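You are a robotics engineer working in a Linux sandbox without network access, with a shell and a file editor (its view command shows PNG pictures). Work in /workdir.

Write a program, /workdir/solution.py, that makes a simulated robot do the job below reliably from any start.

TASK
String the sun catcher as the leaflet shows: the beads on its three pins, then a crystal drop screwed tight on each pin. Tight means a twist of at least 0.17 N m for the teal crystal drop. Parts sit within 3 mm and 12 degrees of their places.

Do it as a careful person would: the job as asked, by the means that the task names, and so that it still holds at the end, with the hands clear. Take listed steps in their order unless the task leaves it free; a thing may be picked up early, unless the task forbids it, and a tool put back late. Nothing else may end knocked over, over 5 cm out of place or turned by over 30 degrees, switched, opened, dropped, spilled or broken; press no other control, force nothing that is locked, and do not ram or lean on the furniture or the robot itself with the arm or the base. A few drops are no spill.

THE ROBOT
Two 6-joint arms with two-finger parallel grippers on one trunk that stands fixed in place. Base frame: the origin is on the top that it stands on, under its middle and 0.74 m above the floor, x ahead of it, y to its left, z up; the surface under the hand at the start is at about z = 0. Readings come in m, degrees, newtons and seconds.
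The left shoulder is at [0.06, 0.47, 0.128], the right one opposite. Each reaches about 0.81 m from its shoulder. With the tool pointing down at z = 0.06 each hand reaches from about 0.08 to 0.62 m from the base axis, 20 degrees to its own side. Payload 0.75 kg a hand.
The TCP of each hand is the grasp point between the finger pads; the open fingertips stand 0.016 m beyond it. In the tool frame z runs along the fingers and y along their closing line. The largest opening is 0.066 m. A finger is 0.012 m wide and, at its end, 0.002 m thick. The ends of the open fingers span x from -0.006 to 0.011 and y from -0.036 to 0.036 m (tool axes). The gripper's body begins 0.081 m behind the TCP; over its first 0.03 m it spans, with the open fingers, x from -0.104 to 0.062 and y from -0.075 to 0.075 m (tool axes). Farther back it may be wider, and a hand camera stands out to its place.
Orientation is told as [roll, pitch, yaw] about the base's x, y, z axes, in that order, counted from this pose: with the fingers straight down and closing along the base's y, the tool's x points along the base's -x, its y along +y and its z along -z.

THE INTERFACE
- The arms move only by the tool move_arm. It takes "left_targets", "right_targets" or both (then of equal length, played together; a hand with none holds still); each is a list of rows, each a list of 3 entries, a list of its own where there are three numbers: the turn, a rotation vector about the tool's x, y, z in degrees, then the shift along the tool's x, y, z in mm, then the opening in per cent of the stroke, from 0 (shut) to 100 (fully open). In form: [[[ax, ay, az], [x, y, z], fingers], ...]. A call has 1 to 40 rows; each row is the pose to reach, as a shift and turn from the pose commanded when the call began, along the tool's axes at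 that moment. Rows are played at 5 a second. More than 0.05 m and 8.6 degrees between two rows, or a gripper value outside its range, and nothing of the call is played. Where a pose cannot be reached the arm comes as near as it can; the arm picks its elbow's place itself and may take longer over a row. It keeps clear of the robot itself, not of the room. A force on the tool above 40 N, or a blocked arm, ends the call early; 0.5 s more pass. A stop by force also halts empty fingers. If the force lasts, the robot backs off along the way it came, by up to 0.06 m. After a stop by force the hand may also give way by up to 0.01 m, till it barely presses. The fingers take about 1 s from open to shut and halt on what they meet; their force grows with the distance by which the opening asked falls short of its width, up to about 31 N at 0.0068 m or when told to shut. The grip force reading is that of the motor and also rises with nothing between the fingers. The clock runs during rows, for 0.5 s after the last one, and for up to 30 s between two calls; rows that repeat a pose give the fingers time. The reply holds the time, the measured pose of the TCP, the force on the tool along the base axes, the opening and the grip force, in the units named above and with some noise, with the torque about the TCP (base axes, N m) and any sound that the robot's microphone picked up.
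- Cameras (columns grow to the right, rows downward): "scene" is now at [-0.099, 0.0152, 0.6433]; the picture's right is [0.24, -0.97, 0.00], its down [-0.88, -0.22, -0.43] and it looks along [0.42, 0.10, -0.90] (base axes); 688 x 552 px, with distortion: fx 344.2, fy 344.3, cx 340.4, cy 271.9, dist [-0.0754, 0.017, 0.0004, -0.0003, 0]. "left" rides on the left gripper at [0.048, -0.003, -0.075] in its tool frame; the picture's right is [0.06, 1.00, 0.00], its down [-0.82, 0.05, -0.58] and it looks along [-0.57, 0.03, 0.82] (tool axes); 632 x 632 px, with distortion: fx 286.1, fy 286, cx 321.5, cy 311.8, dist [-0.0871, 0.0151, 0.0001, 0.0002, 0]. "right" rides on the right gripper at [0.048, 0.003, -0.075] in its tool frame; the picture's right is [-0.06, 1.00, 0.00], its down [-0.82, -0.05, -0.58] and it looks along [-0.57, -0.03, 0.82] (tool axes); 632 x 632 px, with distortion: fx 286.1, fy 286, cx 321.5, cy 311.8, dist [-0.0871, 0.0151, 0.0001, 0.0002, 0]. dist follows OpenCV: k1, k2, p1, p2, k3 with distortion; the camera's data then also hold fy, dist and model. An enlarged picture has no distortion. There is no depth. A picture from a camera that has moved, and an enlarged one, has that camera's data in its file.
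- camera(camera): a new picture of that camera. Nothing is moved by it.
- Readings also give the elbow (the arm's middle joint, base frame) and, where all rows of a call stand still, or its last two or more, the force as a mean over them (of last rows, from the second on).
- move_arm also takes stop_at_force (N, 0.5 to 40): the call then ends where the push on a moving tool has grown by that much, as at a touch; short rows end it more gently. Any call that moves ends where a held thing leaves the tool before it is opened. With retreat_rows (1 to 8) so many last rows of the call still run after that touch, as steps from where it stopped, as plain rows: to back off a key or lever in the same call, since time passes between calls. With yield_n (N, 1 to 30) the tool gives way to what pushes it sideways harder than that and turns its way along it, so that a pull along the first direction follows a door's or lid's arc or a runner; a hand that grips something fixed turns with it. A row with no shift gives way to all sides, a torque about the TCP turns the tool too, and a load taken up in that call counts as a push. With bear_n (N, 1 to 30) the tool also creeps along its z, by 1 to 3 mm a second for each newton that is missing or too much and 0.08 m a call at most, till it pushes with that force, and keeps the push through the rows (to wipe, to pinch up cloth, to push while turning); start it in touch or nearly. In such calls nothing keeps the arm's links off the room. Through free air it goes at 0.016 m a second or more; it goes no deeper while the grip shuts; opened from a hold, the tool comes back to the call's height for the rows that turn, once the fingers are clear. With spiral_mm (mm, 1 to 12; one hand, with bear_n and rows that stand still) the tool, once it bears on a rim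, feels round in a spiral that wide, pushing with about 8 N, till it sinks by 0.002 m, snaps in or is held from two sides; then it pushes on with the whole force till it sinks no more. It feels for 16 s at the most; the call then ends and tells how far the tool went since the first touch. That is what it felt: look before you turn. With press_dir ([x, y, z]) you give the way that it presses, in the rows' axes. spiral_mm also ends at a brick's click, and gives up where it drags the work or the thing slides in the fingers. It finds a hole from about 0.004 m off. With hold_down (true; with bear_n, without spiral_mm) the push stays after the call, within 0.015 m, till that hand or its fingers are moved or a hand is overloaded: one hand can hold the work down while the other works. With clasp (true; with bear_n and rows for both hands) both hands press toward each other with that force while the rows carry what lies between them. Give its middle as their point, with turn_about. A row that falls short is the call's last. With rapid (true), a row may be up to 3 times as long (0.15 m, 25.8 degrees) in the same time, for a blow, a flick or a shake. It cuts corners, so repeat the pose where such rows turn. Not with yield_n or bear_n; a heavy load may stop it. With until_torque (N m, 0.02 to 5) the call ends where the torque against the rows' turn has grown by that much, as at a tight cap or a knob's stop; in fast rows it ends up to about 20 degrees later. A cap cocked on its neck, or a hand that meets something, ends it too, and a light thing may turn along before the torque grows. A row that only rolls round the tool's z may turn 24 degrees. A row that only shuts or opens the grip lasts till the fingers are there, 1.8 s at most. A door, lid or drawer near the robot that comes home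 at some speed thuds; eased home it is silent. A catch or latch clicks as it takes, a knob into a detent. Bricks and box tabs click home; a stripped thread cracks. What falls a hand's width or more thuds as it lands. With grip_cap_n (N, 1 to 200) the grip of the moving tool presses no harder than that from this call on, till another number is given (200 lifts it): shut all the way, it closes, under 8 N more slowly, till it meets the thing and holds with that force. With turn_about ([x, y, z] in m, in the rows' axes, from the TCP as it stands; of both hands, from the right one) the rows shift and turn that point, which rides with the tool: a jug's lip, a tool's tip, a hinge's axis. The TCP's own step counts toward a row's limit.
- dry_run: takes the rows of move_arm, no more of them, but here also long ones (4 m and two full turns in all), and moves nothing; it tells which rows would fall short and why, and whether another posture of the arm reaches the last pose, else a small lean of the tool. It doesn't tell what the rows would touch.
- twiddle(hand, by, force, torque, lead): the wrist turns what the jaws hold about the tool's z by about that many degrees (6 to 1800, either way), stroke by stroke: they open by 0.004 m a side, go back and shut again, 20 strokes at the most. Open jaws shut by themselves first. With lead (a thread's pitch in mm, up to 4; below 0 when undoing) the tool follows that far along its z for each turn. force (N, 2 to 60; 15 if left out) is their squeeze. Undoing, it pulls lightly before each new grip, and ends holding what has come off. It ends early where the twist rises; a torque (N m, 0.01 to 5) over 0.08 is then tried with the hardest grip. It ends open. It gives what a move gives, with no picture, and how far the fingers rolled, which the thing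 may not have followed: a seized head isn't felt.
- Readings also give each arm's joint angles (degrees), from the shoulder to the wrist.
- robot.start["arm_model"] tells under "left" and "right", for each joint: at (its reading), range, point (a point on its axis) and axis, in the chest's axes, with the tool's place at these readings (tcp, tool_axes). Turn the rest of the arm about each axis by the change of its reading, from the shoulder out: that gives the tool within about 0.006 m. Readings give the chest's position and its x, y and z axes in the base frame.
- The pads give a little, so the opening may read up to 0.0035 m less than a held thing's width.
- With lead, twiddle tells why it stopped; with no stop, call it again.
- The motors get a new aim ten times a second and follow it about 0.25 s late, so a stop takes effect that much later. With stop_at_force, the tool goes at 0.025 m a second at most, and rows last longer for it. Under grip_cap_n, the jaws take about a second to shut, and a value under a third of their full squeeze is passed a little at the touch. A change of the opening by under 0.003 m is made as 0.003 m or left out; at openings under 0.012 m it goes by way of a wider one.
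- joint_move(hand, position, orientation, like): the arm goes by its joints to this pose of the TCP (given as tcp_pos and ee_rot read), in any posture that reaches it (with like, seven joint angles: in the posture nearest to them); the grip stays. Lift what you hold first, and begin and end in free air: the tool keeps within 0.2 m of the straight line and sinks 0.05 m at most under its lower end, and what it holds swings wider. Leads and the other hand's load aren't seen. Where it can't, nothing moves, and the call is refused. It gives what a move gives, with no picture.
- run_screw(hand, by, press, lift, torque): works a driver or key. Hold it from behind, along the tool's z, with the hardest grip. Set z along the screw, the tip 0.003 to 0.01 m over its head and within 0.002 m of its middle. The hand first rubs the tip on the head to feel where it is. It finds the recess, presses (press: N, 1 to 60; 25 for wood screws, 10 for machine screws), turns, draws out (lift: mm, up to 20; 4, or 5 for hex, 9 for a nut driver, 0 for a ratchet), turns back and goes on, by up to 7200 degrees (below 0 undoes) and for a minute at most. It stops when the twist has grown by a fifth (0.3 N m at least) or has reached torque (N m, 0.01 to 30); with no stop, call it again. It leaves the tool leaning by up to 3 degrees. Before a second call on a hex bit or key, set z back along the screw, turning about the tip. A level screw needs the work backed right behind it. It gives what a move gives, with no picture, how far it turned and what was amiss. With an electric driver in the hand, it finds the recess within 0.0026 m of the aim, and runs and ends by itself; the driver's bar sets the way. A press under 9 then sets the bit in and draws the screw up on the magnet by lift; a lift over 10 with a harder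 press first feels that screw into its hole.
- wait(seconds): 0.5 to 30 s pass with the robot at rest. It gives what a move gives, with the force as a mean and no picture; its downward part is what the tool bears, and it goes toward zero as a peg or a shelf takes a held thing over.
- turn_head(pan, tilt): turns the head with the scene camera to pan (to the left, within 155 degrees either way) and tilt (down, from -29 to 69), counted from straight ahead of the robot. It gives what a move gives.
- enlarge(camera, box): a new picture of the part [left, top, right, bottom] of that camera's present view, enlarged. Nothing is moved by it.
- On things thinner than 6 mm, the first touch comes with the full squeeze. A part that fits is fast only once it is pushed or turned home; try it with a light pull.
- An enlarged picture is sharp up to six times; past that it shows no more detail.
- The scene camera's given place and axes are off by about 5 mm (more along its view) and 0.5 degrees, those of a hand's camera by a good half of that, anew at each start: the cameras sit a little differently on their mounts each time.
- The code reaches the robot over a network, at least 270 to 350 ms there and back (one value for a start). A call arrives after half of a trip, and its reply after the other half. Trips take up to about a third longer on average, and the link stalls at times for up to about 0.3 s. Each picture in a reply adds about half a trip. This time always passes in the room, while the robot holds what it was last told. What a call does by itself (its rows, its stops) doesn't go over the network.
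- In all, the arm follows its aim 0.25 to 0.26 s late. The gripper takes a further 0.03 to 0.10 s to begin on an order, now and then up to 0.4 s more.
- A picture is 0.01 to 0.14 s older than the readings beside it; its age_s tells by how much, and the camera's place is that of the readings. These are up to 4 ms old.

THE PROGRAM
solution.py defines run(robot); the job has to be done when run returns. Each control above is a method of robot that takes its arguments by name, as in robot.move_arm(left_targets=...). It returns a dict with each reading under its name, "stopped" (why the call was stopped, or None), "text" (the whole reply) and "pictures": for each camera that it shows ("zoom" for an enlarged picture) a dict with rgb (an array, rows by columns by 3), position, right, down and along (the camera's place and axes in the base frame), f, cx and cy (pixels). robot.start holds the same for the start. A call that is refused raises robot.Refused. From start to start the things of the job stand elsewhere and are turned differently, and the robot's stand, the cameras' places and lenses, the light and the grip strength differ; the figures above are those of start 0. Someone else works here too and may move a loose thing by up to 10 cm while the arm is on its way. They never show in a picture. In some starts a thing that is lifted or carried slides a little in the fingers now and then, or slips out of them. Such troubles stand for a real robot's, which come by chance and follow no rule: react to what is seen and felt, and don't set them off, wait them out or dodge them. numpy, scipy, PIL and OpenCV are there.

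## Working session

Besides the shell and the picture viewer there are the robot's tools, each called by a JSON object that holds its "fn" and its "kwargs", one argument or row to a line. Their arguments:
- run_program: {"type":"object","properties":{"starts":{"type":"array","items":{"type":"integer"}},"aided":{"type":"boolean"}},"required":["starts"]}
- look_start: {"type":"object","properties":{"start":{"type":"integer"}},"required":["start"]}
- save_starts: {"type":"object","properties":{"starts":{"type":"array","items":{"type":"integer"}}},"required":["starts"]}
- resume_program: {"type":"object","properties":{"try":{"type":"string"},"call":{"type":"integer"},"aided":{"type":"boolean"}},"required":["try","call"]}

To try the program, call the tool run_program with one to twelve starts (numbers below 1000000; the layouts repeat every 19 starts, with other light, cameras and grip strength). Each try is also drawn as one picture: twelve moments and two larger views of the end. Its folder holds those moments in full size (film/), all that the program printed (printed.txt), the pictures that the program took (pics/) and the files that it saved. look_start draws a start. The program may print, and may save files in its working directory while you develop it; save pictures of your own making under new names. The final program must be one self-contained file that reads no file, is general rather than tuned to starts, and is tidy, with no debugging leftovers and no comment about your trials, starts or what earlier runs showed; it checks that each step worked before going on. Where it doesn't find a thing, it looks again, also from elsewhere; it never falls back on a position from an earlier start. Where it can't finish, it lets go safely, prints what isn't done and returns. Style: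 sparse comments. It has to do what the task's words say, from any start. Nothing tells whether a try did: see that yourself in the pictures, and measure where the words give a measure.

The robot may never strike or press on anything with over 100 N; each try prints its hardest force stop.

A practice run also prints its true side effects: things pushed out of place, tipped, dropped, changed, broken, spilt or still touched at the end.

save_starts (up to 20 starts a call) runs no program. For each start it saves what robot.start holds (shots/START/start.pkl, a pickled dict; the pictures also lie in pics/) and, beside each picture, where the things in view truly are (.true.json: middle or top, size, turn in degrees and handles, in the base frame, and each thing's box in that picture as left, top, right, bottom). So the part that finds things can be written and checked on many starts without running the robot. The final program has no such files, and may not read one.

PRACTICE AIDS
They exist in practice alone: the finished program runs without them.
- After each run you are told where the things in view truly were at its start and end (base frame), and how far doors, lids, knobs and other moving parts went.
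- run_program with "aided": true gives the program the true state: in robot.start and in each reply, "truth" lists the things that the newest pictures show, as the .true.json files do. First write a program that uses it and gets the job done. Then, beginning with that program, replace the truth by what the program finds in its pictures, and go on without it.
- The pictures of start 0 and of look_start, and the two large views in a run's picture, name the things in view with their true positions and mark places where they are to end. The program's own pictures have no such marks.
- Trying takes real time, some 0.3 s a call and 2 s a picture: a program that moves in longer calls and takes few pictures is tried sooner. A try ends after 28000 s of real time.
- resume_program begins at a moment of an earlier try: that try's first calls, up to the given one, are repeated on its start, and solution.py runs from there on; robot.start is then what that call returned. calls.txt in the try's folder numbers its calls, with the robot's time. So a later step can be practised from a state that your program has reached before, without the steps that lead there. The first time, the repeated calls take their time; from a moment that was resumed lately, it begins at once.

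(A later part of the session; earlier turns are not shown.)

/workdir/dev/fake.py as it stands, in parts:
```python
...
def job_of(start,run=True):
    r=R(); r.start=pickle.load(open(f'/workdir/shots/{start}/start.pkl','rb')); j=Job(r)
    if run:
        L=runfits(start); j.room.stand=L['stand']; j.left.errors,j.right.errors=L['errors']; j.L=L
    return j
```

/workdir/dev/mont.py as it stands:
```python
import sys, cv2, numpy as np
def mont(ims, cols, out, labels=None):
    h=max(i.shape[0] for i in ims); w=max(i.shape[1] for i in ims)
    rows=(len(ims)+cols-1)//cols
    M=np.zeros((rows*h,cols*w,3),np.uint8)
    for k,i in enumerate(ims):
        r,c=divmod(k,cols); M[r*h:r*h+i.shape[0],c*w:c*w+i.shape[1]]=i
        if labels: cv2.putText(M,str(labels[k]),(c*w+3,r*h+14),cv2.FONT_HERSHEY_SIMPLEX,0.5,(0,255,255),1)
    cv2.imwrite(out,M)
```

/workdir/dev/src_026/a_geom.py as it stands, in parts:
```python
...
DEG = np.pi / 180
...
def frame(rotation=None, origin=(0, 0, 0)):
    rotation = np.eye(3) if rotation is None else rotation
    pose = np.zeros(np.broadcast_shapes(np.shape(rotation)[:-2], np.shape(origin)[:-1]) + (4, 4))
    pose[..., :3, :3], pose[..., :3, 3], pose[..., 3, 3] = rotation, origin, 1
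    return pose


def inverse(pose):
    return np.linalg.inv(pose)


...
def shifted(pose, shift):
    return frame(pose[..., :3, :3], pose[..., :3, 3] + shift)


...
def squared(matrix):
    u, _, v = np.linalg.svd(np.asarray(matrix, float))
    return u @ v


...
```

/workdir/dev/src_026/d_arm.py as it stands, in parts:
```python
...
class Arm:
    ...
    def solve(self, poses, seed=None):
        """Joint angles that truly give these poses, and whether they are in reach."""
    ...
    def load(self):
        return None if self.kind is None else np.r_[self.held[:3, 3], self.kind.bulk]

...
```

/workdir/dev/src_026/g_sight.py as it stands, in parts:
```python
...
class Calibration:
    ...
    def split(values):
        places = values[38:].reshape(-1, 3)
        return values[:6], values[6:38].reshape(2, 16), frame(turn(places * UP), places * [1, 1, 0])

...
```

{"fn": "run_program", "kwargs": {
  "starts": [1903,1905,1906,1926,1909,1911,1913,1916,1917,1918]
}}

```text
start 1903: the program ran to its end; ended at 1711 s after 1108 calls; force stops 0; side effects: none; picture: runs/029_start1903/film.png
truly, at the start (base frame, m): gold spacer bead middle [0.328, 0.341, 0.005], turned 51.0 degrees; blue barrel bead middle [0.413, 0.146, 0.01], turned 178.0 degrees; white pearl bead middle [0.117, -0.049, 0.008], turned -115.0 degrees; green faceted bead middle [0.434, -0.042, 0.008], turned 43.0 degrees; gold spacer bead middle [0.195, -0.073, 0.005], turned 22.0 degrees; red round bead middle [0.202, 0.208, 0.009], turned -133.0 degrees; white pearl bead middle [0.114, -0.145, 0.008], turned -76.0 degrees; orange faceted bead middle [0.387, 0.255, 0.01], turned 169.0 degrees; white pearl bead middle [0.459, -0.002, 0.008], turned -153.0 degrees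; blue barrel bead middle [0.144, 0.01, 0.01], turned -136.0 degrees; green faceted bead middle [0.272, 0.366, 0.008], turned 28.0 degrees; gold spacer bead middle [0.241, 0.254, 0.005], turned -82.0 degrees; blue barrel bead middle [0.385, -0.219, 0.01], turned 82.0 degrees; white pearl bead middle [0.368, -0.179, 0.008], turned -105.0 degrees; green faceted bead middle [0.271, 0.21, 0.008], turned -139.0 degrees; teal crystal drop middle [0.155, 0.108, 0.01], turned 34.0 degrees
truly, at the end (base frame, m): gold spacer bead middle [0.287, 0.115, 0.051], turned -145.0 degrees; blue barrel bead middle [0.287, 0.116, 0.066], turned 157.0 degrees; white pearl bead middle [0.286, 0.06, 0.08], turned -95.0 degrees; green faceted bead middle [0.285, 0.005, 0.098], turned 84.0 degrees; gold spacer bead middle [0.285, 0.006, 0.051], turned -46.0 degrees; red round bead middle [0.287, 0.06, 0.064], turned -142.0 degrees; white pearl bead middle [0.287, 0.114, 0.083], turned 7.0 degrees; orange faceted bead middle [0.286, 0.06, 0.097], turned 136.0 degrees; white pearl bead middle [0.287, 0.061, 0.114], turned -169.0 degrees; blue barrel bead middle [0.286, 0.061, 0.132], turned -121.0 degrees; green faceted bead middle [0.287, 0.115, 0.098], turned 41.0 degrees; gold spacer bead middle [0.287, 0.06, 0.051], turned -84.0 degrees; blue barrel bead middle [0.286, 0.005, 0.066], turned 127.0 degrees; white pearl bead middle [0.285, 0.005, 0.083], turned -34.0 degrees; green faceted bead middle [0.286, 0.06, 0.149], turned -157.0 degrees; teal crystal drop middle [0.285, 0.005, 0.124], turned 91.0 degrees
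Trouble: the white part does not go on its pin.
The left drop took a twist of 0.27 N m.
The right drop took a twist of 0.27 N m.
The middle drop took a twist of 0.29 N m.
The sun catcher is strung and its drops are tight.

start 1905: the program ran to its end; ended at 1494 s after 982 calls; force stops 0; side effects: none; picture: runs/029_start1905/film.png
truly, at the start (base frame, m): gold spacer bead middle [0.23, 0.27, 0.005], turned 50.0 degrees; blue barrel bead middle [0.202, 0.317, 0.01], turned 89.0 degrees; white pearl bead middle [0.194, 0.071, 0.008], turned 25.0 degrees; green faceted bead middle [0.268, 0.441, 0.008], turned 43.0 degrees; gold spacer bead middle [0.265, -0.169, 0.005], turned -103.0 degrees; red round bead middle [0.361, 0.115, 0.009], turned -157.0 degrees; white pearl bead middle [0.067, 0.108, 0.008], turned -25.0 degrees; orange faceted bead middle [0.298, 0.392, 0.01], turned 40.0 degrees; white pearl bead middle [0.297, 0.041, 0.008], turned 145.0 degrees; blue barrel bead middle [0.155, 0.165, 0.01], turned -17.0 degrees; green faceted bead middle [0.26, 0.345, 0.008], turned -17.0 degrees; gold spacer bead middle [0.163, 0.403, 0.005], turned -145.0 degrees; blue barrel bead middle [0.415, -0.083, 0.01], turned -39.0 degrees; white pearl bead middle [0.432, 0.277, 0.008], turned -83.0 degrees; green faceted bead middle [0.205, 0.203, 0.008], turned -110.0 degrees; teal crystal drop middle [0.341, -0.053, 0.01], turned -84.0 degrees
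truly, at the end (base frame, m): gold spacer bead middle [0.285, 0.16, 0.051], turned 86.0 degrees; blue barrel bead middle [0.286, 0.16, 0.132], turned 101.0 degrees; white pearl bead middle [0.285, 0.16, 0.114], turned 37.0 degrees; green faceted bead middle [0.285, 0.105, 0.098], turned -6.0 degrees; gold spacer bead middle [0.285, 0.105, 0.051], turned -20.0 degrees; red round bead middle [0.285, 0.161, 0.064], turned -171.0 degrees; white pearl bead middle [0.284, 0.16, 0.08], turned -28.0 degrees; orange faceted bead middle [0.285, 0.161, 0.097], turned -2.0 degrees; white pearl bead middle [0.285, 0.106, 0.083], turned 129.0 degrees; blue barrel bead middle [0.285, 0.215, 0.066], turned 7.0 degrees; green faceted bead middle [0.285, 0.16, 0.149], turned -54.0 degrees; gold spacer bead middle [0.286, 0.215, 0.051], turned -37.0 degrees; blue barrel bead middle [0.285, 0.106, 0.066], turned 9.0 degrees; white pearl bead middle [0.285, 0.216, 0.083], turned -144.0 degrees; green faceted bead middle [0.285, 0.215, 0.098], turned -133.0 degrees; teal crystal drop middle [0.285, 0.16, 0.175], turned -8.0 degrees
The left drop took a twist of 0.27 N m.
The right drop took a twist of 0.29 N m.
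The middle drop took a twist of 0.31 N m.
The sun catcher is strung and its drops are tight.

start 1906: the program ran to its end; ended at 1663 s after 1079 calls; force stops 0; side effects: none; picture: runs/029_start1906/film.png
truly, at the start (base frame, m): gold spacer bead middle [0.193, 0.111, 0.005], turned -172.0 degrees; blue barrel bead middle [0.365, -0.026, 0.01], turned -161.0 degrees; white pearl bead middle [0.442, -0.216, 0.008], turned -28.0 degrees; green faceted bead middle [0.401, 0.294, 0.008], turned 171.0 degrees; gold spacer bead middle [0.237, -0.171, 0.005], turned -51.0 degrees; red round bead middle [0.3, 0.217, 0.009], turned -24.0 degrees; white pearl bead middle [0.181, -0.121, 0.008], turned 170.0 degrees; orange faceted bead middle [0.086, 0.166, 0.01], turned 41.0 degrees; white pearl bead middle [0.203, 0.184, 0.008], turned 134.0 degrees; blue barrel bead middle [0.031, -0.068, 0.01], turned 51.0 degrees; green faceted bead middle [0.354, 0.028, 0.008], turned 162.0 degrees; gold spacer bead middle [0.153, 0.231, 0.005], turned -165.0 degrees; blue barrel bead middle [0.332, -0.126, 0.01], turned -76.0 degrees; white pearl bead middle [0.297, -0.279, 0.008], turned -76.0 degrees; green faceted bead middle [0.281, 0.305, 0.008], turned 7.0 degrees; teal crystal drop middle [0.147, -0.004, 0.01], turned -40.0 degrees
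truly, at the end (base frame, m): gold spacer bead middle [0.289, 0.115, 0.051], turned -52.0 degrees; blue barrel bead middle [0.287, 0.06, 0.132], turned 178.0 degrees; white pearl bead middle [0.288, 0.115, 0.083], turned 137.0 degrees; green faceted bead middle [0.289, 0.115, 0.098], turned 121.0 degrees; gold spacer bead middle [0.285, 0.005, 0.051], turned 9.0 degrees; red round bead middle [0.287, 0.06, 0.064], turned -47.0 degrees; white pearl bead middle [0.287, 0.06, 0.114], turned 180.0 degrees; orange faceted bead middle [0.287, 0.06, 0.097], turned 65.0 degrees; white pearl bead middle [0.287, 0.06, 0.08], turned 125.0 degrees; blue barrel bead middle [0.288, 0.115, 0.066], turned 168.0 degrees; green faceted bead middle [0.284, 0.006, 0.098], turned 165.0 degrees; gold spacer bead middle [0.287, 0.061, 0.051], turned -151.0 degrees; blue barrel bead middle [0.286, 0.006, 0.066], turned -40.0 degrees; white pearl bead middle [0.284, 0.006, 0.083], turned -54.0 degrees; green faceted bead middle [0.287, 0.06, 0.149], turned -28.0 degrees; teal crystal drop middle [0.287, 0.061, 0.175], turned 97.0 degrees
The left drop took a twist of 0.27 N m.
The right drop took a twist of 0.27 N m.
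The middle drop took a twist of 0.26 N m.
The sun catcher is strung and its drops are tight.

start 1926: the program ran to its end; ended at 1599 s after 1036 calls; force stops 0; side effects: none; picture: runs/029_start1926/film.png
truly, at the start (base frame, m): gold spacer bead middle [0.411, 0.092, 0.005], turned 0.0 degrees; blue barrel bead middle [0.344, 0.276, 0.01], turned 114.0 degrees; white pearl bead middle [0.08, -0.208, 0.008], turned 122.0 degrees; green faceted bead middle [0.382, 0.01, 0.008], turned -32.0 degrees; gold spacer bead middle [0.093, -0.049, 0.005], turned -89.0 degrees; red round bead middle [0.174, 0.082, 0.009], turned -125.0 degrees; white pearl bead middle [0.405, -0.03, 0.008], turned -177.0 degrees; orange faceted bead middle [0.344, 0.324, 0.01], turned 105.0 degrees; white pearl bead middle [0.297, -0.236, 0.008], turned 99.0 degrees; blue barrel bead middle [0.219, 0.026, 0.01], turned -4.0 degrees; green faceted bead middle [0.269, 0.315, 0.008], turned -119.0 degrees; gold spacer bead middle [0.303, 0.198, 0.005], turned -35.0 degrees; blue barrel bead middle [0.382, 0.152, 0.01], turned -156.0 degrees; white pearl bead middle [0.135, 0.101, 0.008], turned 86.0 degrees; green faceted bead middle [0.216, 0.164, 0.008], turned -108.0 degrees; teal crystal drop middle [0.313, -0.135, 0.01], turned -23.0 degrees
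truly, at the end (base frame, m): gold spacer bead middle [0.286, 0.116, 0.051], turned 108.0 degrees; blue barrel bead middle [0.285, 0.06, 0.132], turned 79.0 degrees; white pearl bead middle [0.287, 0.115, 0.083], turned -86.0 degrees; green faceted bead middle [0.284, 0.005, 0.098], turned -48.0 degrees; gold spacer bead middle [0.284, 0.005, 0.051], turned -159.0 degrees; red round bead middle [0.286, 0.06, 0.064], turned -124.0 degrees; white pearl bead middle [0.285, 0.06, 0.114], turned 179.0 degrees; orange faceted bead middle [0.286, 0.06, 0.097], turned 69.0 degrees; white pearl bead middle [0.284, 0.005, 0.083], turned -177.0 degrees; blue barrel bead middle [0.284, 0.005, 0.066], turned 114.0 degrees; green faceted bead middle [0.286, 0.115, 0.098], turned -151.0 degrees; gold spacer bead middle [0.285, 0.061, 0.051], turned -43.0 degrees; blue barrel bead middle [0.285, 0.115, 0.066], turned 170.0 degrees; white pearl bead middle [0.286, 0.061, 0.08], turned 38.0 degrees; green faceted bead middle [0.286, 0.06, 0.149], turned -81.0 degrees; teal crystal drop middle [0.285, 0.06, 0.175], turned -100.0 degrees
The left drop took a twist of 0.27 N m.
The right drop took a twist of 0.27 N m.
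The middle drop took a twist of 0.27 N m.
The sun catcher is strung and its drops are tight.

start 1909: the program ran to its end; ended at 1645 s after 1077 calls; force stops 0; side effects: none; picture: runs/029_start1909/film.png
truly, at the start (base frame, m): gold spacer bead middle [0.221, 0.192, 0.005], turned -73.0 degrees; blue barrel bead middle [0.143, 0.279, 0.01], turned -174.0 degrees; white pearl bead middle [0.295, -0.162, 0.008], turned -169.0 degrees; green faceted bead middle [0.285, 0.3, 0.008], turned -21.0 degrees; gold spacer bead middle [0.391, 0.092, 0.005], turned -127.0 degrees; red round bead middle [0.449, 0.15, 0.009], turned -130.0 degrees; white pearl bead middle [0.384, -0.049, 0.008], turned -70.0 degrees; orange faceted bead middle [0.208, 0.127, 0.01], turned 71.0 degrees; white pearl bead middle [0.403, -0.15, 0.008], turned 113.0 degrees; blue barrel bead middle [0.153, 0.081, 0.01], turned -165.0 degrees; green faceted bead middle [0.185, 0.021, 0.008], turned 178.0 degrees; gold spacer bead middle [0.153, 0.22, 0.005], turned 12.0 degrees; blue barrel bead middle [0.384, 0.138, 0.01], turned -36.0 degrees; white pearl bead middle [0.153, -0.135, 0.008], turned 173.0 degrees; green faceted bead middle [0.391, 0.005, 0.008], turned 42.0 degrees; teal crystal drop middle [0.481, -0.174, 0.01], turned 154.0 degrees
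truly, at the end (base frame, m): gold spacer bead middle [0.288, 0.117, 0.051], turned 57.0 degrees; blue barrel bead middle [0.281, 0.062, 0.132], turned -173.0 degrees; white pearl bead middle [0.287, 0.116, 0.083], turned -27.0 degrees; green faceted bead middle [0.281, 0.062, 0.149], turned -60.0 degrees; gold spacer bead middle [0.277, 0.007, 0.051], turned 96.0 degrees; red round bead middle [0.282, 0.061, 0.064], turned -73.0 degrees; white pearl bead middle [0.281, 0.062, 0.08], turned -56.0 degrees; orange faceted bead middle [0.281, 0.062, 0.097], turned 142.0 degrees; white pearl bead middle [0.276, 0.007, 0.083], turned 142.0 degrees; blue barrel bead middle [0.288, 0.116, 0.066], turned -166.0 degrees; green faceted bead middle [0.288, 0.116, 0.098], turned 173.0 degrees; gold spacer bead middle [0.283, 0.061, 0.051], turned 16.0 degrees; blue barrel bead middle [0.277, 0.008, 0.066], turned -73.0 degrees; white pearl bead middle [0.281, 0.061, 0.114], turned 179.0 degrees; green faceted bead middle [0.276, 0.008, 0.098], turned 19.0 degrees; teal crystal drop middle [0.282, 0.062, 0.175], turned -52.0 degrees
Trouble: a red part is not where it was seen.
Trouble: the white part is not made out in the hand.
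The left drop took a twist of 0.26 N m.
The right drop took a twist of 0.28 N m.
The middle drop took a twist of 0.28 N m.
The sun catcher is strung and its drops are tight.

start 1911: the program ran to its end; ended at 1703 s after 1140 calls; force stops 0; side effects: none; picture: runs/029_start1911/film.png
truly, at the start (base frame, m): gold spacer bead middle [0.072, 0.017, 0.005], turned -161.0 degrees; blue barrel bead middle [0.362, 0.139, 0.01], turned -100.0 degrees; white pearl bead middle [0.256, -0.288, 0.008], turned -127.0 degrees; green faceted bead middle [0.203, 0.204, 0.008], turned 77.0 degrees; gold spacer bead middle [0.192, -0.208, 0.005], turned 113.0 degrees; red round bead middle [0.155, 0.109, 0.009], turned 66.0 degrees; white pearl bead middle [0.325, 0.081, 0.008], turned 147.0 degrees; orange faceted bead middle [0.376, 0.297, 0.01], turned -69.0 degrees; white pearl bead middle [0.271, -0.13, 0.008], turned -68.0 degrees; blue barrel bead middle [0.378, -0.015, 0.01], turned 3.0 degrees; green faceted bead middle [0.165, 0.161, 0.008], turned -10.0 degrees; gold spacer bead middle [0.278, 0.26, 0.005], turned -143.0 degrees; blue barrel bead middle [0.334, -0.298, 0.01], turned 108.0 degrees; white pearl bead middle [0.17, -0.252, 0.008], turned 126.0 degrees; green faceted bead middle [0.146, 0.005, 0.008], turned 107.0 degrees; teal crystal drop middle [0.221, -0.119, 0.01], turned 60.0 degrees
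truly, at the end (base frame, m): gold spacer bead middle [0.234, 0.005, 0.051], turned -2.0 degrees; blue barrel bead middle [0.234, 0.06, 0.132], turned -120.0 degrees; white pearl bead middle [0.234, 0.006, 0.083], turned -53.0 degrees; green faceted bead middle [0.235, 0.059, 0.149], turned 59.0 degrees; gold spacer bead middle [0.235, 0.115, 0.051], turned -63.0 degrees; red round bead middle [0.235, 0.06, 0.064], turned 143.0 degrees; white pearl bead middle [0.234, 0.06, 0.08], turned 129.0 degrees; orange faceted bead middle [0.235, 0.06, 0.097], turned -115.0 degrees; white pearl bead middle [0.234, 0.06, 0.114], turned -87.0 degrees; blue barrel bead middle [0.236, 0.115, 0.066], turned -21.0 degrees; green faceted bead middle [0.235, 0.115, 0.098], turned 31.0 degrees; gold spacer bead middle [0.234, 0.061, 0.051], turned -166.0 degrees; blue barrel bead middle [0.234, 0.005, 0.066], turned -161.0 degrees; white pearl bead middle [0.235, 0.115, 0.083], turned -76.0 degrees; green faceted bead middle [0.234, 0.006, 0.098], turned 89.0 degrees; teal crystal drop middle [0.234, 0.06, 0.175], turned -44.0 degrees
The left drop took a twist of 0.28 N m.
The right drop took a twist of 0.27 N m.
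The middle drop took a twist of 0.30 N m.
The sun catcher is strung and its drops are tight.

start 1913: the program ran to its end; ended at 1460 s after 966 calls; force stops 0; side effects: none; picture: runs/029_start1913/film.png
truly, at the start (base frame, m): gold spacer bead middle [0.493, 0.362, 0.005], turned -50.0 degrees; blue barrel bead middle [0.202, 0.154, 0.01], turned -165.0 degrees; white pearl bead middle [0.076, -0.026, 0.008], turned 14.0 degrees; green faceted bead middle [0.124, -0.061, 0.008], turned 101.0 degrees; gold spacer bead middle [0.19, 0.115, 0.005], turned -1.0 degrees; red round bead middle [0.211, -0.019, 0.009], turned -55.0 degrees; white pearl bead middle [0.135, -0.16, 0.008], turned 65.0 degrees; orange faceted bead middle [0.447, 0.289, 0.01], turned 5.0 degrees; white pearl bead middle [0.411, 0.015, 0.008], turned -7.0 degrees; blue barrel bead middle [0.151, -0.01, 0.01], turned 93.0 degrees; green faceted bead middle [0.109, 0.119, 0.008], turned 134.0 degrees; gold spacer bead middle [0.252, 0.388, 0.005], turned -159.0 degrees; blue barrel bead middle [0.157, -0.114, 0.01], turned 120.0 degrees; white pearl bead middle [0.213, -0.122, 0.008], turned 156.0 degrees; green faceted bead middle [0.242, 0.285, 0.008], turned -45.0 degrees; teal crystal drop middle [0.047, -0.073, 0.01], turned 20.0 degrees
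truly, at the end (base frame, m): blue barrel bead middle [0.284, 0.058, 0.132], turned -149.0 degrees; white pearl bead middle [0.284, 0.06, 0.08], turned 24.0 degrees; green faceted bead middle [0.285, 0.003, 0.098], turned 56.0 degrees; white pearl bead middle [0.285, 0.005, 0.083], turned 123.0 degrees; orange faceted bead middle [0.284, 0.06, 0.097], turned 40.0 degrees; white pearl bead middle [0.283, 0.059, 0.114], turned 66.0 degrees; green faceted bead middle [0.282, 0.113, 0.098], turned 162.0 degrees; blue barrel bead middle [0.285, 0.004, 0.066], turned -177.0 degrees; green faceted bead middle [0.283, 0.059, 0.149], turned -57.0 degrees; teal crystal drop middle [0.047, -0.073, 0.01], turned 20.0 degrees; teal crystal drop middle [0.283, 0.114, 0.124], turned 62.0 degrees; teal crystal drop middle [0.285, 0.004, 0.124], turned 106.0 degrees; purple round bead middle [0.235, -0.066, 0.009], turned 64.0 degrees; square green stone middle [0.24, -0.415, 0.006], turned -70.0 degrees; white pearl button middle [0.301, -0.418, 0.006], turned -62.0 degrees; setting slate middle [0.32, -0.58, 0.01], turned -90.0 degrees
The left drop took a twist of 0.28 N m.
The right drop took a twist of 0.30 N m.
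Trouble: the left arm was stopped: out of reach.
Trouble: the left arm was stopped: out of reach.
Trouble: the left arm has no clear way.
Trouble: the left arm has no clear way.
Trouble: the left arm has no clear way.
Trouble: the left arm has no clear way.
Trouble: the left arm has no clear way.
Trouble: the left arm has no clear way.
Trouble: the left arm has no clear way.
Not done: the middle pin lacks its tight drop.

start 1916: the program ran to its end; ended at 1626 s after 1028 calls; force stops 0; side effects: none; picture: runs/029_start1916/film.png
truly, at the start (base frame, m): gold spacer bead middle [0.494, 0.315, 0.005], turned -99.0 degrees; blue barrel bead middle [0.129, 0.366, 0.01], turned -119.0 degrees; white pearl bead middle [0.239, -0.193, 0.008], turned 17.0 degrees; green faceted bead middle [0.285, 0.225, 0.008], turned -8.0 degrees; gold spacer bead middle [0.11, -0.01, 0.005], turned 5.0 degrees; red round bead middle [0.255, 0.397, 0.009], turned 16.0 degrees; white pearl bead middle [0.04, -0.159, 0.008], turned 119.0 degrees; orange faceted bead middle [0.156, 0.266, 0.01], turned -109.0 degrees; white pearl bead middle [0.282, 0.184, 0.008], turned -35.0 degrees; blue barrel bead middle [0.33, 0.094, 0.01], turned -92.0 degrees; green faceted bead middle [0.095, 0.061, 0.008], turned -22.0 degrees; gold spacer bead middle [0.37, 0.371, 0.005], turned 106.0 degrees; blue barrel bead middle [0.123, 0.132, 0.01], turned 26.0 degrees; white pearl bead middle [0.345, -0.074, 0.008], turned 90.0 degrees; green faceted bead middle [0.266, 0.295, 0.008], turned -10.0 degrees; teal crystal drop middle [0.278, -0.239, 0.01], turned 42.0 degrees
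truly, at the end (base frame, m): gold spacer bead middle [0.234, 0.005, 0.051], turned 89.0 degrees; blue barrel bead middle [0.234, 0.06, 0.132], turned -169.0 degrees; white pearl bead middle [0.233, 0.006, 0.083], turned 66.0 degrees; green faceted bead middle [0.236, 0.115, 0.098], turned 21.0 degrees; gold spacer bead middle [0.235, 0.116, 0.051], turned 88.0 degrees; red round bead middle [0.234, 0.061, 0.064], turned -27.0 degrees; white pearl bead middle [0.235, 0.116, 0.083], turned -149.0 degrees; orange faceted bead middle [0.235, 0.06, 0.097], turned -138.0 degrees; white pearl bead middle [0.235, 0.061, 0.08], turned -29.0 degrees; blue barrel bead middle [0.233, 0.006, 0.066], turned -118.0 degrees; green faceted bead middle [0.233, 0.005, 0.098], turned 19.0 degrees; gold spacer bead middle [0.234, 0.06, 0.051], turned 69.0 degrees; blue barrel bead middle [0.235, 0.116, 0.066], turned 16.0 degrees; white pearl bead middle [0.234, 0.061, 0.114], turned 83.0 degrees; green faceted bead middle [0.234, 0.061, 0.149], turned -46.0 degrees; teal crystal drop middle [0.234, 0.06, 0.175], turned -36.0 degrees
The left drop took a twist of 0.26 N m.
The right drop took a twist of 0.29 N m.
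The middle drop took a twist of 0.32 N m.
The sun catcher is strung and its drops are tight.

start 1917: the program ran to its end; ended at 1723 s after 1124 calls; force stops 0; side effects: none; picture: runs/029_start1917/film.png
truly, at the start (base frame, m): gold spacer bead middle [0.166, 0.325, 0.005], turned -162.0 degrees; blue barrel bead middle [0.275, 0.18, 0.01], turned -9.0 degrees; white pearl bead middle [0.202, 0.055, 0.008], turned 54.0 degrees; green faceted bead middle [0.372, 0.374, 0.008], turned 142.0 degrees; gold spacer bead middle [0.057, -0.091, 0.005], turned -73.0 degrees; red round bead middle [0.414, 0.01, 0.009], turned -106.0 degrees; white pearl bead middle [0.227, -0.152, 0.008], turned -81.0 degrees; orange faceted bead middle [0.236, 0.306, 0.01], turned 91.0 degrees; white pearl bead middle [0.126, -0.046, 0.008], turned 98.0 degrees; blue barrel bead middle [0.445, 0.128, 0.01], turned -173.0 degrees; green faceted bead middle [0.109, 0.12, 0.008], turned -103.0 degrees; gold spacer bead middle [0.243, 0.382, 0.005], turned -58.0 degrees; blue barrel bead middle [0.341, -0.262, 0.01], turned -70.0 degrees; white pearl bead middle [0.207, 0.122, 0.008], turned -165.0 degrees; green faceted bead middle [0.107, 0.001, 0.008], turned -81.0 degrees; teal crystal drop middle [0.292, -0.157, 0.01], turned -173.0 degrees
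truly, at the end (base frame, m): gold spacer bead middle [0.28, 0.061, 0.051], turned -165.0 degrees; blue barrel bead middle [0.28, 0.062, 0.132], turned -39.0 degrees; white pearl bead middle [0.279, 0.061, 0.114], turned 127.0 degrees; green faceted bead middle [0.284, 0.116, 0.098], turned 91.0 degrees; gold spacer bead middle [0.277, 0.007, 0.051], turned -118.0 degrees; red round bead middle [0.281, 0.061, 0.064], turned -117.0 degrees; white pearl bead middle [0.276, 0.007, 0.083], turned -24.0 degrees; orange faceted bead middle [0.281, 0.061, 0.097], turned 70.0 degrees; white pearl bead middle [0.284, 0.115, 0.083], turned 125.0 degrees; blue barrel bead middle [0.283, 0.117, 0.066], turned 137.0 degrees; green faceted bead middle [0.28, 0.061, 0.149], turned -97.0 degrees; gold spacer bead middle [0.285, 0.116, 0.051], turned 20.0 degrees; blue barrel bead middle [0.275, 0.006, 0.066], turned -46.0 degrees; white pearl bead middle [0.28, 0.06, 0.08], turned -100.0 degrees; green faceted bead middle [0.276, 0.006, 0.098], turned -100.0 degrees; teal crystal drop middle [0.28, 0.061, 0.175], turned -180.0 degrees
Trouble: the green part does not go on its pin.
The left drop took a twist of 0.28 N m.
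The right drop took a twist of 0.26 N m.
The middle drop took a twist of 0.27 N m.
The sun catcher is strung and its drops are tight.

start 1918: the program ran to its end; ended at 1265 s after 858 calls; force stops 0; side effects: sc drop0 is still touched; picture: runs/029_start1918/film.png
truly, at the start (base frame, m): gold spacer bead middle [0.08, 0.242, 0.005], turned -169.0 degrees; blue barrel bead middle [0.296, 0.302, 0.01], turned 51.0 degrees; white pearl bead middle [0.269, -0.131, 0.008], turned -91.0 degrees; green faceted bead middle [0.237, 0.295, 0.008], turned -61.0 degrees; gold spacer bead middle [0.152, -0.159, 0.005], turned -39.0 degrees; red round bead middle [0.397, 0.427, 0.009], turned 106.0 degrees; white pearl bead middle [0.388, -0.082, 0.008], turned 164.0 degrees; orange faceted bead middle [0.311, 0.382, 0.01], turned -144.0 degrees; white pearl bead middle [0.281, -0.015, 0.008], turned 127.0 degrees; blue barrel bead middle [0.38, 0.207, 0.01], turned -95.0 degrees; green faceted bead middle [0.163, 0.25, 0.008], turned 113.0 degrees; gold spacer bead middle [0.161, 0.344, 0.005], turned -93.0 degrees; blue barrel bead middle [0.167, 0.151, 0.01], turned -32.0 degrees; white pearl bead middle [0.107, 0.156, 0.008], turned 100.0 degrees; green faceted bead middle [0.077, 0.326, 0.008], turned -88.0 degrees; teal crystal drop middle [0.425, -0.029, 0.01], turned 38.0 degrees
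truly, at the end (base frame, m): gold spacer bead middle [0.288, 0.216, 0.051], turned -19.0 degrees; blue barrel bead middle [0.287, 0.161, 0.132], turned 36.0 degrees; white pearl bead middle [0.285, 0.106, 0.083], turned -10.0 degrees; green faceted bead middle [0.288, 0.216, 0.098], turned 9.0 degrees; red round bead middle [0.287, 0.16, 0.064], turned 63.0 degrees; white pearl bead middle [0.289, 0.216, 0.083], turned -136.0 degrees; orange faceted bead middle [0.287, 0.16, 0.097], turned -176.0 degrees; white pearl bead middle [0.287, 0.161, 0.114], turned 142.0 degrees; blue barrel bead middle [0.286, 0.107, 0.066], turned -173.0 degrees; green faceted bead middle [0.287, 0.161, 0.149], turned 128.0 degrees; blue barrel bead middle [0.288, 0.216, 0.066], turned 8.0 degrees; white pearl bead middle [0.287, 0.161, 0.08], turned 141.0 degrees; green faceted bead middle [0.286, 0.105, 0.098], turned -75.0 degrees; teal crystal drop middle [0.186, 0.095, 0.019], turned -91.0 degrees; teal crystal drop middle [0.289, 0.216, 0.124], turned 100.0 degrees; teal crystal drop middle [0.286, 0.106, 0.124], turned -47.0 degrees
The left drop took a twist of 0.27 N m.
The right drop took a twist of 0.29 N m.
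Trouble: a teal part is not where it was seen.
Trouble: a pose is out of the right arm's reach.
Trouble: a pose is out of the right arm's reach.
Trouble: a pose is out of the right arm's reach.
Trouble: a pose is out of the right arm's reach.
Trouble: a pose is out of the right arm's reach.
Trouble: the right arm has no clear way.
Trouble: the right arm has no clear way.
Trouble: the right arm has no clear way.
Trouble: the right arm has no clear way.
Not done: the middle pin lacks its tight drop.
```

View /workdir/runs/029_start1913/film.png

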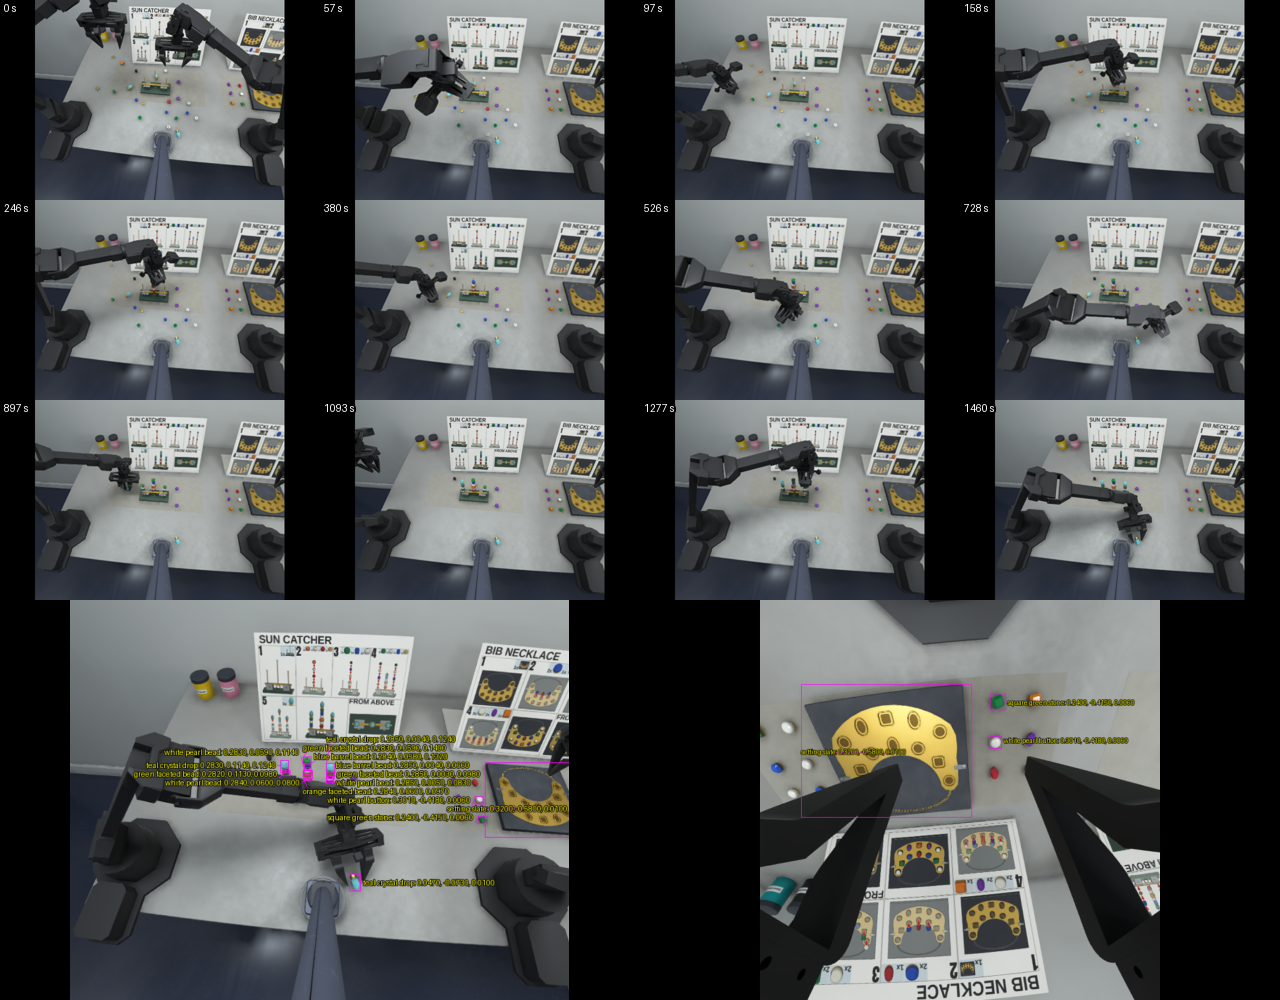

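View /workdir/runs/029_start1918/film.png

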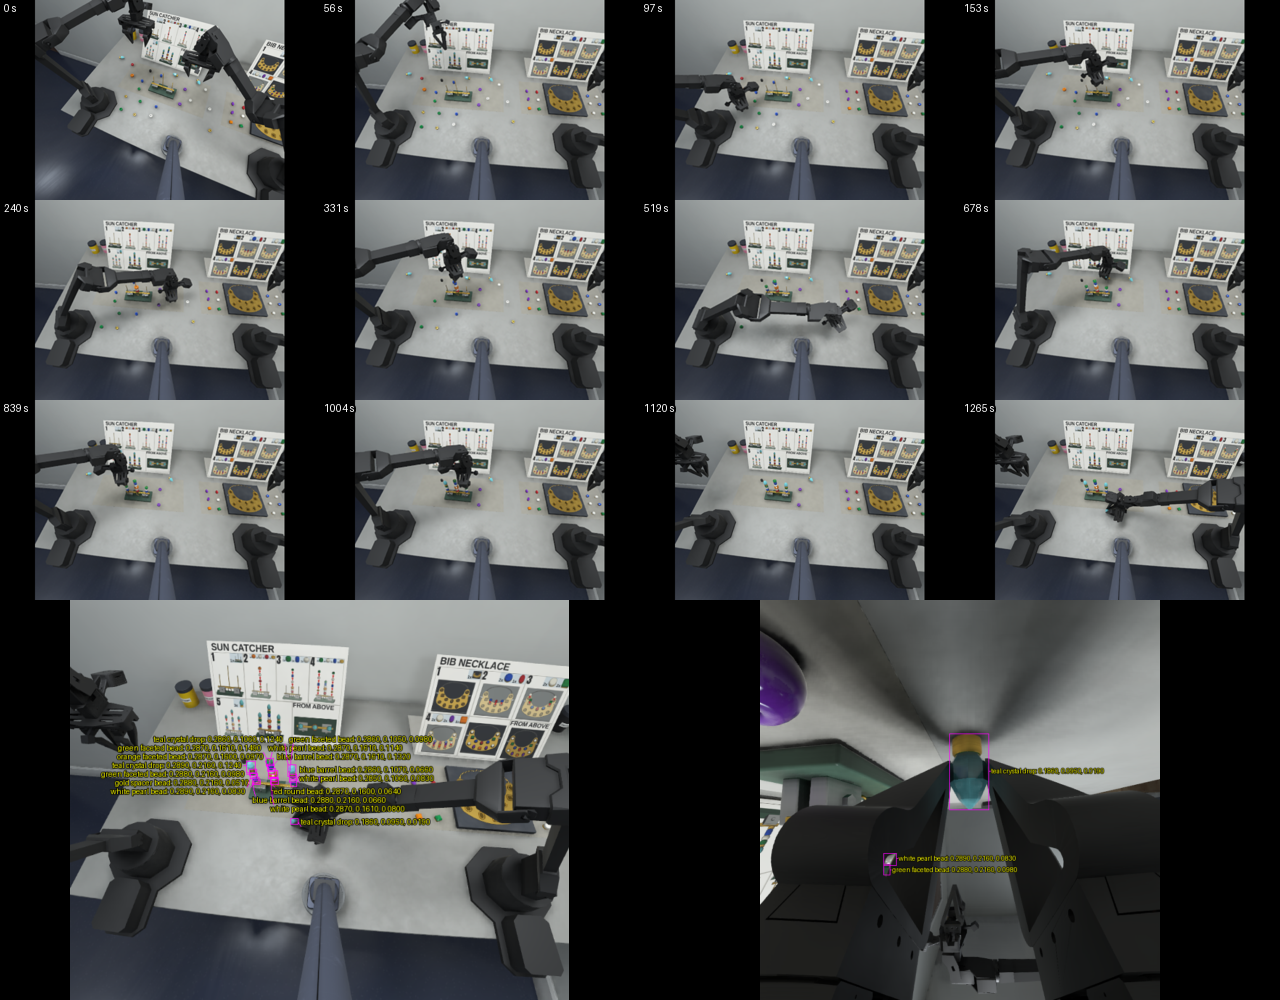

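```bash
cd /workdir; tail -45 runs/029_start1913/calls.txt | cut -c1-200; echo; tail -40 runs/029_start1918/calls.txt | cut -c1-200
```

```text
922 1390.1 s move_arm
923 1391.3 s move_arm
924 1392.3 s move_arm
925 1393.8 s move_arm
926 1395.6 s move_arm
927 1396.0 s dry_run
928 1402.2 s move_arm
929 1402.5 s camera
930 1403.2 s enlarge
931 1404.1 s enlarge
932 1406.1 s dry_run
933 1406.5 s dry_run
934 1412.5 s move_arm
935 1412.9 s camera
936 1413.7 s enlarge
937 1415.4 s dry_run
938 1415.7 s dry_run
939 1416.1 s dry_run
940 1416.5 s dry_run
941 1422.6 s move_arm
942 1422.9 s camera
943 1423.7 s enlarge
944 1424.5 s dry_run
945 1426.2 s move_arm
946 1427.6 s move_arm
947 1428.6 s move_arm
948 1429.5 s dry_run
949 1438.2 s move_arm
950 1438.5 s camera
951 1439.3 s enlarge
952 1440.3 s enlarge
953 1442.1 s dry_run
954 1442.7 s dry_run
955 1449.3 s move_arm
956 1449.7 s camera
957 1450.4 s enlarge
958 1451.3 s dry_run
959 1451.6 s dry_run
960 1453.1 s move_arm
961 1453.5 s camera
962 1454.2 s enlarge
963 1455.0 s dry_run
964 1456.7 s move_arm
965 1458.2 s move_arm
966 1459.3 s move_arm

819 1203.0 s move_arm
820 1204.4 s move_arm
821 1206.0 s move_arm
822 1207.8 s move_arm
823 1208.1 s enlarge
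824 1209.1 s dry_run
825 1216.7 s move_arm
826 1217.0 s enlarge
827 1219.2 s move_arm
828 1220.6 s move_arm
829 1222.0 s move_arm
830 1223.4 s move_arm
831 1224.1 s dry_run
832 1225.7 s move_arm
833 1226.0 s enlarge
834 1228.1 s move_arm
835 1229.8 s move_arm
836 1231.2 s move_arm
837 1232.7 s move_arm
838 1233.5 s dry_run
839 1237.8 s move_arm
840 1238.1 s enlarge
841 1240.2 s move_arm
842 1241.6 s move_arm
843 1243.0 s move_arm
844 1244.4 s move_arm
845 1245.2 s dry_run
846 1246.8 s move_arm
847 1247.1 s enlarge
848 1249.2 s move_arm
849 1250.6 s move_arm
850 1252.0 s move_arm
851 1253.4 s move_arm
852 1254.2 s dry_run
853 1258.7 s move_arm
854 1259.0 s enlarge
855 1261.1 s move_arm
856 1262.5 s move_arm
857 1263.9 s move_arm
858 1265.3 s move_arm
```

```bash
cd /workdir; cat dev/fake.py | head -80; cat dev/t_way.py | head -60; ls runs/029_start1913/pics | tail -12; cat runs/029_start1913/pics/$(ls runs/029_start1913/pics | grep json | tail -1); ls shots | tr '\n' ' '
```

```text
import sys; sys.path.insert(0,'/workdir/dev')
from lib import *
def log(*a): pass
def show(*a): pass
import lib; lib.log=log; lib.show=show
class R:
    class Refused(Exception): pass
def job_of(start,run=True):
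    r=R(); r.start=pickle.load(open(f'/workdir/shots/{start}/start.pkl','rb')); j=Job(r)
    if run:
        L=runfits(start); j.room.stand=L['stand']; j.left.errors,j.right.errors=L['errors']; j.L=L
    return j
from fake import *
s=16; j=job_of(s); f=sorted(glob.glob(rundir(s)+'/pics/*scene.png'),key=lambda f:int(f.split('/')[-1].split('_')[0]))[2]; v=lv(f); cam=j.calibration.head_camera(v.told,j.L['head']); fl=Flat(v,cam)
j.room.feet=fl.sheets(j.room.stand[0,3]+50); j.room.jars=fl.jars(j.room.screens()); print(j.room.feet); j.room.strung=[list(STRINGS[0]),list(STRINGS[1]),[]]
l=j.left; l.opening=l.width=32; balls=j.room.balls()
a=[f for f in j.L['fits'] if f['n']==92][0]['joints']; goal=np.array([14.6,21.9,94.4,12.3,58.3,112.8])*DEG
l.joints=a; print(l.tool(a)[:3,3],a/DEG,l.tool(goal)[:3],clearance(l,np.array([a,goal]),32,balls))
for z in (110,160,215,250):
    p=l.tool(goal); q,ok=l.solve(shifted(p,(z-p[2,3])*UP),goal); path=l.line(goal,q,15,3.5*DEG); print(z,ok,None if path is None else clearance(l,path,32,balls).round())
print(len(list(find_ways(l,goal,balls))))
975_zoom.json
975_zoom.png
988_scene.json
988_scene.png
989_zoom.json
989_zoom.png
990_zoom.json
990_zoom.png
994_left.json
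994_left.png
995_zoom.json
995_zoom.png
{"position": [0.0133, -0.067, 0.1249], "right": [0.4448, 0.8929, 0.0699], "down": [0.7703, -0.4213, 0.4786], "along": [0.4568, -0.1591, -0.8752], "f": 1456.4, "cx": 300.4, "cy": 589.9, "age_s": 0.034}0 1 10 11 12 13 14 15 16 17 18 2 3 4 44 5 54 56 6 7 8 9 
```

{"fn": "save_starts", "kwargs": {
  "starts": [1913,1918]
}}

```text
shots/1913: start.pkl, pics/000_scene.true.json, pics/000_right.true.json, pics/000_left.true.json
shots/1918: start.pkl, pics/000_scene.true.json, pics/000_right.true.json, pics/000_left.true.json
```

```bash
cd /workdir; cat dev/lib.py | head -40; cat > dev/t_stuck.py <<'E'
from fake import *
import json
np.set_printoptions(precision=1,suppress=True,linewidth=170)
def joints_of(arm,f,seed):
    d=json.load(open(f)); told=frame(squared(np.array([d['right'],d['down'],d['along']]).T),1000*np.array(d['position']))
    pose=shifted(told,-arm.picture_offset)@inverse(arm.told_mount)
    q,ok=arm.solve(pose[None]); 
    return q[0],pose
for s,side,n in ((1913,'left',26),(1918,'right',12)):
    j=job_of(s,False); arm=getattr(j,side); print(s,arm.limits.T/DEG)
    fs=sorted(glob.glob(f'/workdir/runs/029_start{s}/pics/*.json'),key=lambda f:int(f.split('/')[-1].split('_')[0]))[-n:]
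    for f in fs:
        q,p=joints_of(arm,f,None); print(f.split('/')[-1],p[:3,3],q/DEG,p[:3,2].round(2))
E
cd dev; python3 t_stuck.py
```

```text
import glob,sys,json,pickle
sys.path.insert(0,'/workdir/dev')
def _load(g,upto='z'):
    for f in sorted(glob.glob('/workdir/src/*.py')):
        if f.split('/')[-1][0]<=upto: exec(compile(open(f).read(),f,'exec'),g)
_load(globals())
np.set_printoptions(suppress=True,linewidth=200,precision=2)
from mont import mont
def lv(path):
    p=json.load(open(path.replace('.png','.json'))); p['rgb']=cv2.imread(path)[:,:,::-1].copy(); return View(p)
def drawfit(view,fit=None,solids=None,pose=None,s=1,**hidden):
    im=cv2.resize(view.rgb[:,:,::-1],None,fx=s,fy=s,interpolation=cv2.INTER_CUBIC).copy()
    def dot(p,c): cv2.circle(im,(int(((p[0]+.5)*s-.5)*16),int(((p[1]+.5)*s-.5)*16)),12,c,-1,cv2.LINE_AA,4)
    if solids is not None:
        for p in edge_points(view,solids,pose,4,**hidden)[1]: dot(p,(255,0,255))
    if fit is not None and hasattr(fit,'edges'):
        P,_,_,good,_=fit.edges
        for p,g in zip(view.project(carry(fit.pose,P)),good): dot(p,(0,255,0) if g else (0,0,255))
    return im
def rundir(n): return sorted(glob.glob(f'/workdir/runs/*_start{n}'))[-1]
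def runfits(n):
    d=rundir(n); L=pickle.load(open(d+'/log.pkl','rb')); F=[f for f in sorted(glob.glob(d+'/pics/*.png'),key=lambda f:int(f.split('/')[-1].split('_')[0])) if '/000_' not in f]
    for f in L['fits']: f['file']=F[f['pic']-1]
    return L
class _R: pass
def arms(start):
    r=_R(); r.start=pickle.load(open(f'/workdir/shots/{start}/start.pkl','rb')); return Arm(r,'left'),Arm(r,'right')
1913 [[-171. -100.   27. -171. -101. -171.]
 [ 171.   66.  174.  171.  122.  171.]]
866_zoom.json [286.5   2.4 150.1] [65.  34.7 53.6 -2.3 91.8  5.2] [ 0.  0. -1.]
868_zoom.json [285.    0.4 141.7] [65.5 34.1 56.2 -2.8 88.8  5.7] [ 0.1  0.  -1. ]
875_zoom.json [285.6   2.2 133.1] [65.5 35.2 55.9 -3.2 89.6  5.7] [ 0.1  0.  -1. ]
879_zoom.json [285.6  -0.7 132.4] [ 65.6  35.4  55.7  -3.1  89.  154.2] [ 0.1  0.  -1. ]
885_zoom.json [285.    0.8 135.1] [ 65.7  35.4  55.3  -3.3  89.9 154.2] [ 0.1  0.  -1. ]
892_zoom.json [285.6   0.5 133.8] [ 65.7  35.4  55.6  -3.6  89.5 154.2] [ 0.1  0.  -1. ]
902_zoom.json [285.3   0.6 133.1] [ 65.8  35.2  56.1  -3.7  89.  154.2] [ 0.1  0.  -1. ]
911_zoom.json [285.5   0.3 132.6] [ 65.8  35.2  56.1  -3.8  88.8 154.5] [ 0.1  0.  -1. ]
921_zoom.json [285.   -0.2 130.7] [ 65.9  35.4  56.   -3.8  88.9 154.4] [ 0.1  0.  -1. ]
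938_zoom.json [285.    1.  131.1] [ 66.1  35.9  55.2  -4.4  90.1 154.2] [ 0.1  0.1 -1. ]
957_zoom.json [285.6  -0.7 130.2] [ 66.1  36.   55.2  -4.5  89.6 154.5] [ 0.1  0.  -1. ]
975_zoom.json [284.6   1.  131.5] [ 66.2  35.4  56.   -4.6  89.3 154.6] [ 0.1  0.  -1. ]
988_scene.json [-44.8   9.9 573.4] [122.8  28.5  23.5  -1.5 163.4 -38.8] [ 0.9  0.1 -0.4]
989_zoom.json [-44.8   9.9 573.4] [122.8  28.5  23.5  -1.5 163.4 -38.8] [ 0.9  0.1 -0.4]
990_zoom.json [-44.8   9.9 573.4] [122.8  28.5  23.5  -1.5 163.4 -38.8] [ 0.9  0.1 -0.4]
994_left.json [ 49.6 -79.5  44.7] [89.7 51.8 42.7  3.9 92.  59.8] [-0.1  0.1 -1. ]
995_zoom.json [ 49.7 -79.6  44.8] [89.6 51.8 42.7  3.9 92.  59.8] [-0.1  0.1 -1. ]
1001_left.json [ 70.2 -59.4  43.3] [  74.7   39.4   75.6   43.7   69.9 -104.5] [-0.6 -0.2 -0.8]
1002_zoom.json [ 70.2 -59.4  43.4] [  74.7   39.4   75.6   43.7   69.9 -104.5] [-0.6 -0.2 -0.8]
1009_scene.json [-44.8   9.9 573.4] [122.8  28.5  23.5  -1.5 163.4 -38.8] [ 0.9  0.1 -0.4]
1010_zoom.json [-44.8   9.9 573.4] [122.8  28.5  23.5  -1.5 163.4 -38.8] [ 0.9  0.1 -0.4]
1011_zoom.json [-44.8   9.9 573.4] [122.8  28.5  23.5  -1.5 163.4 -38.8] [ 0.9  0.1 -0.4]
1015_left.json [ 87.8 -61.4  25.9] [73.5 41.6 74.2 41.7 69.1 76.5] [-0.6 -0.2 -0.8]
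1016_zoom.json [ 87.7 -61.3  25.9] [73.5 41.5 74.3 41.7 69.1 76.5] [-0.6 -0.2 -0.8]
1020_left.json [ 74.  -58.   38.1] [74.7 39.8 75.2 42.1 70.  76.5] [-0.6 -0.2 -0.8]
1021_zoom.json [ 74.1 -58.   38.2] [74.7 39.8 75.2 42.1 70.  76.5] [-0.6 -0.2 -0.8]
1918 [[-171. -100.   27. -171. -101. -171.]
 [ 171.   66.  174.  171.  122.  171.]]
860_scene.json [-44.1  10.6 573.2] [123.3  28.5  22.9 -41.1 147.9 -84.2] [ 0.9  0.1 -0.4]
861_zoom.json [-44.1  10.6 573.2] [123.3  28.5  22.9 -41.1 147.9 -84.2] [ 0.9  0.1 -0.4]
865_right.json [391.5 -35.6  48.9] [  56.6   24.1  103.1  -44.    15.9 -125.5] [ 0.5  0.4 -0.7]
866_zoom.json [391.6 -35.6  48.9] [  56.6   24.1  103.1  -44.    15.9 -125.5] [ 0.5  0.4 -0.7]
870_right.json [396.5 -52.8  47.5] [  55.2   22.9  104.9  -42.8   16.5 -125.8] [ 0.5  0.4 -0.8]
871_zoom.json [396.6 -52.6  47.7] [  55.2   22.9  104.8  -42.7   16.5 -125.9] [ 0.5  0.4 -0.8]
880_zoom.json [397.6 -51.8  51.8] [  55.3   22.5  105.   -45.1   16.1 -124.1] [ 0.5  0.4 -0.7]
883_zoom.json [193.3  61.5  61.2] [ 71.1  22.6 106.1  72.   14.1 -86.2] [ 0.   0.8 -0.7]
890_zoom.json [192.   58.2  52.2] [ 71.   23.3 106.6  72.7  14.3 -86.1] [ 0.   0.7 -0.7]
897_zoom.json [188.8  58.3  52.6] [ 71.4  23.1 106.8  72.3  14.1 -86. ] [ 0.   0.7 -0.7]
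905_zoom.json [189.5  58.5  50.4] [ 71.4  23.4 106.7  72.5  13.9 -86. ] [ 0.   0.7 -0.7]
912_zoom.json [191.8  56.8  50.6] [ 71.1  23.2 107.1  74.3  13.8 -87.9] [ 0.   0.7 -0.7]
```

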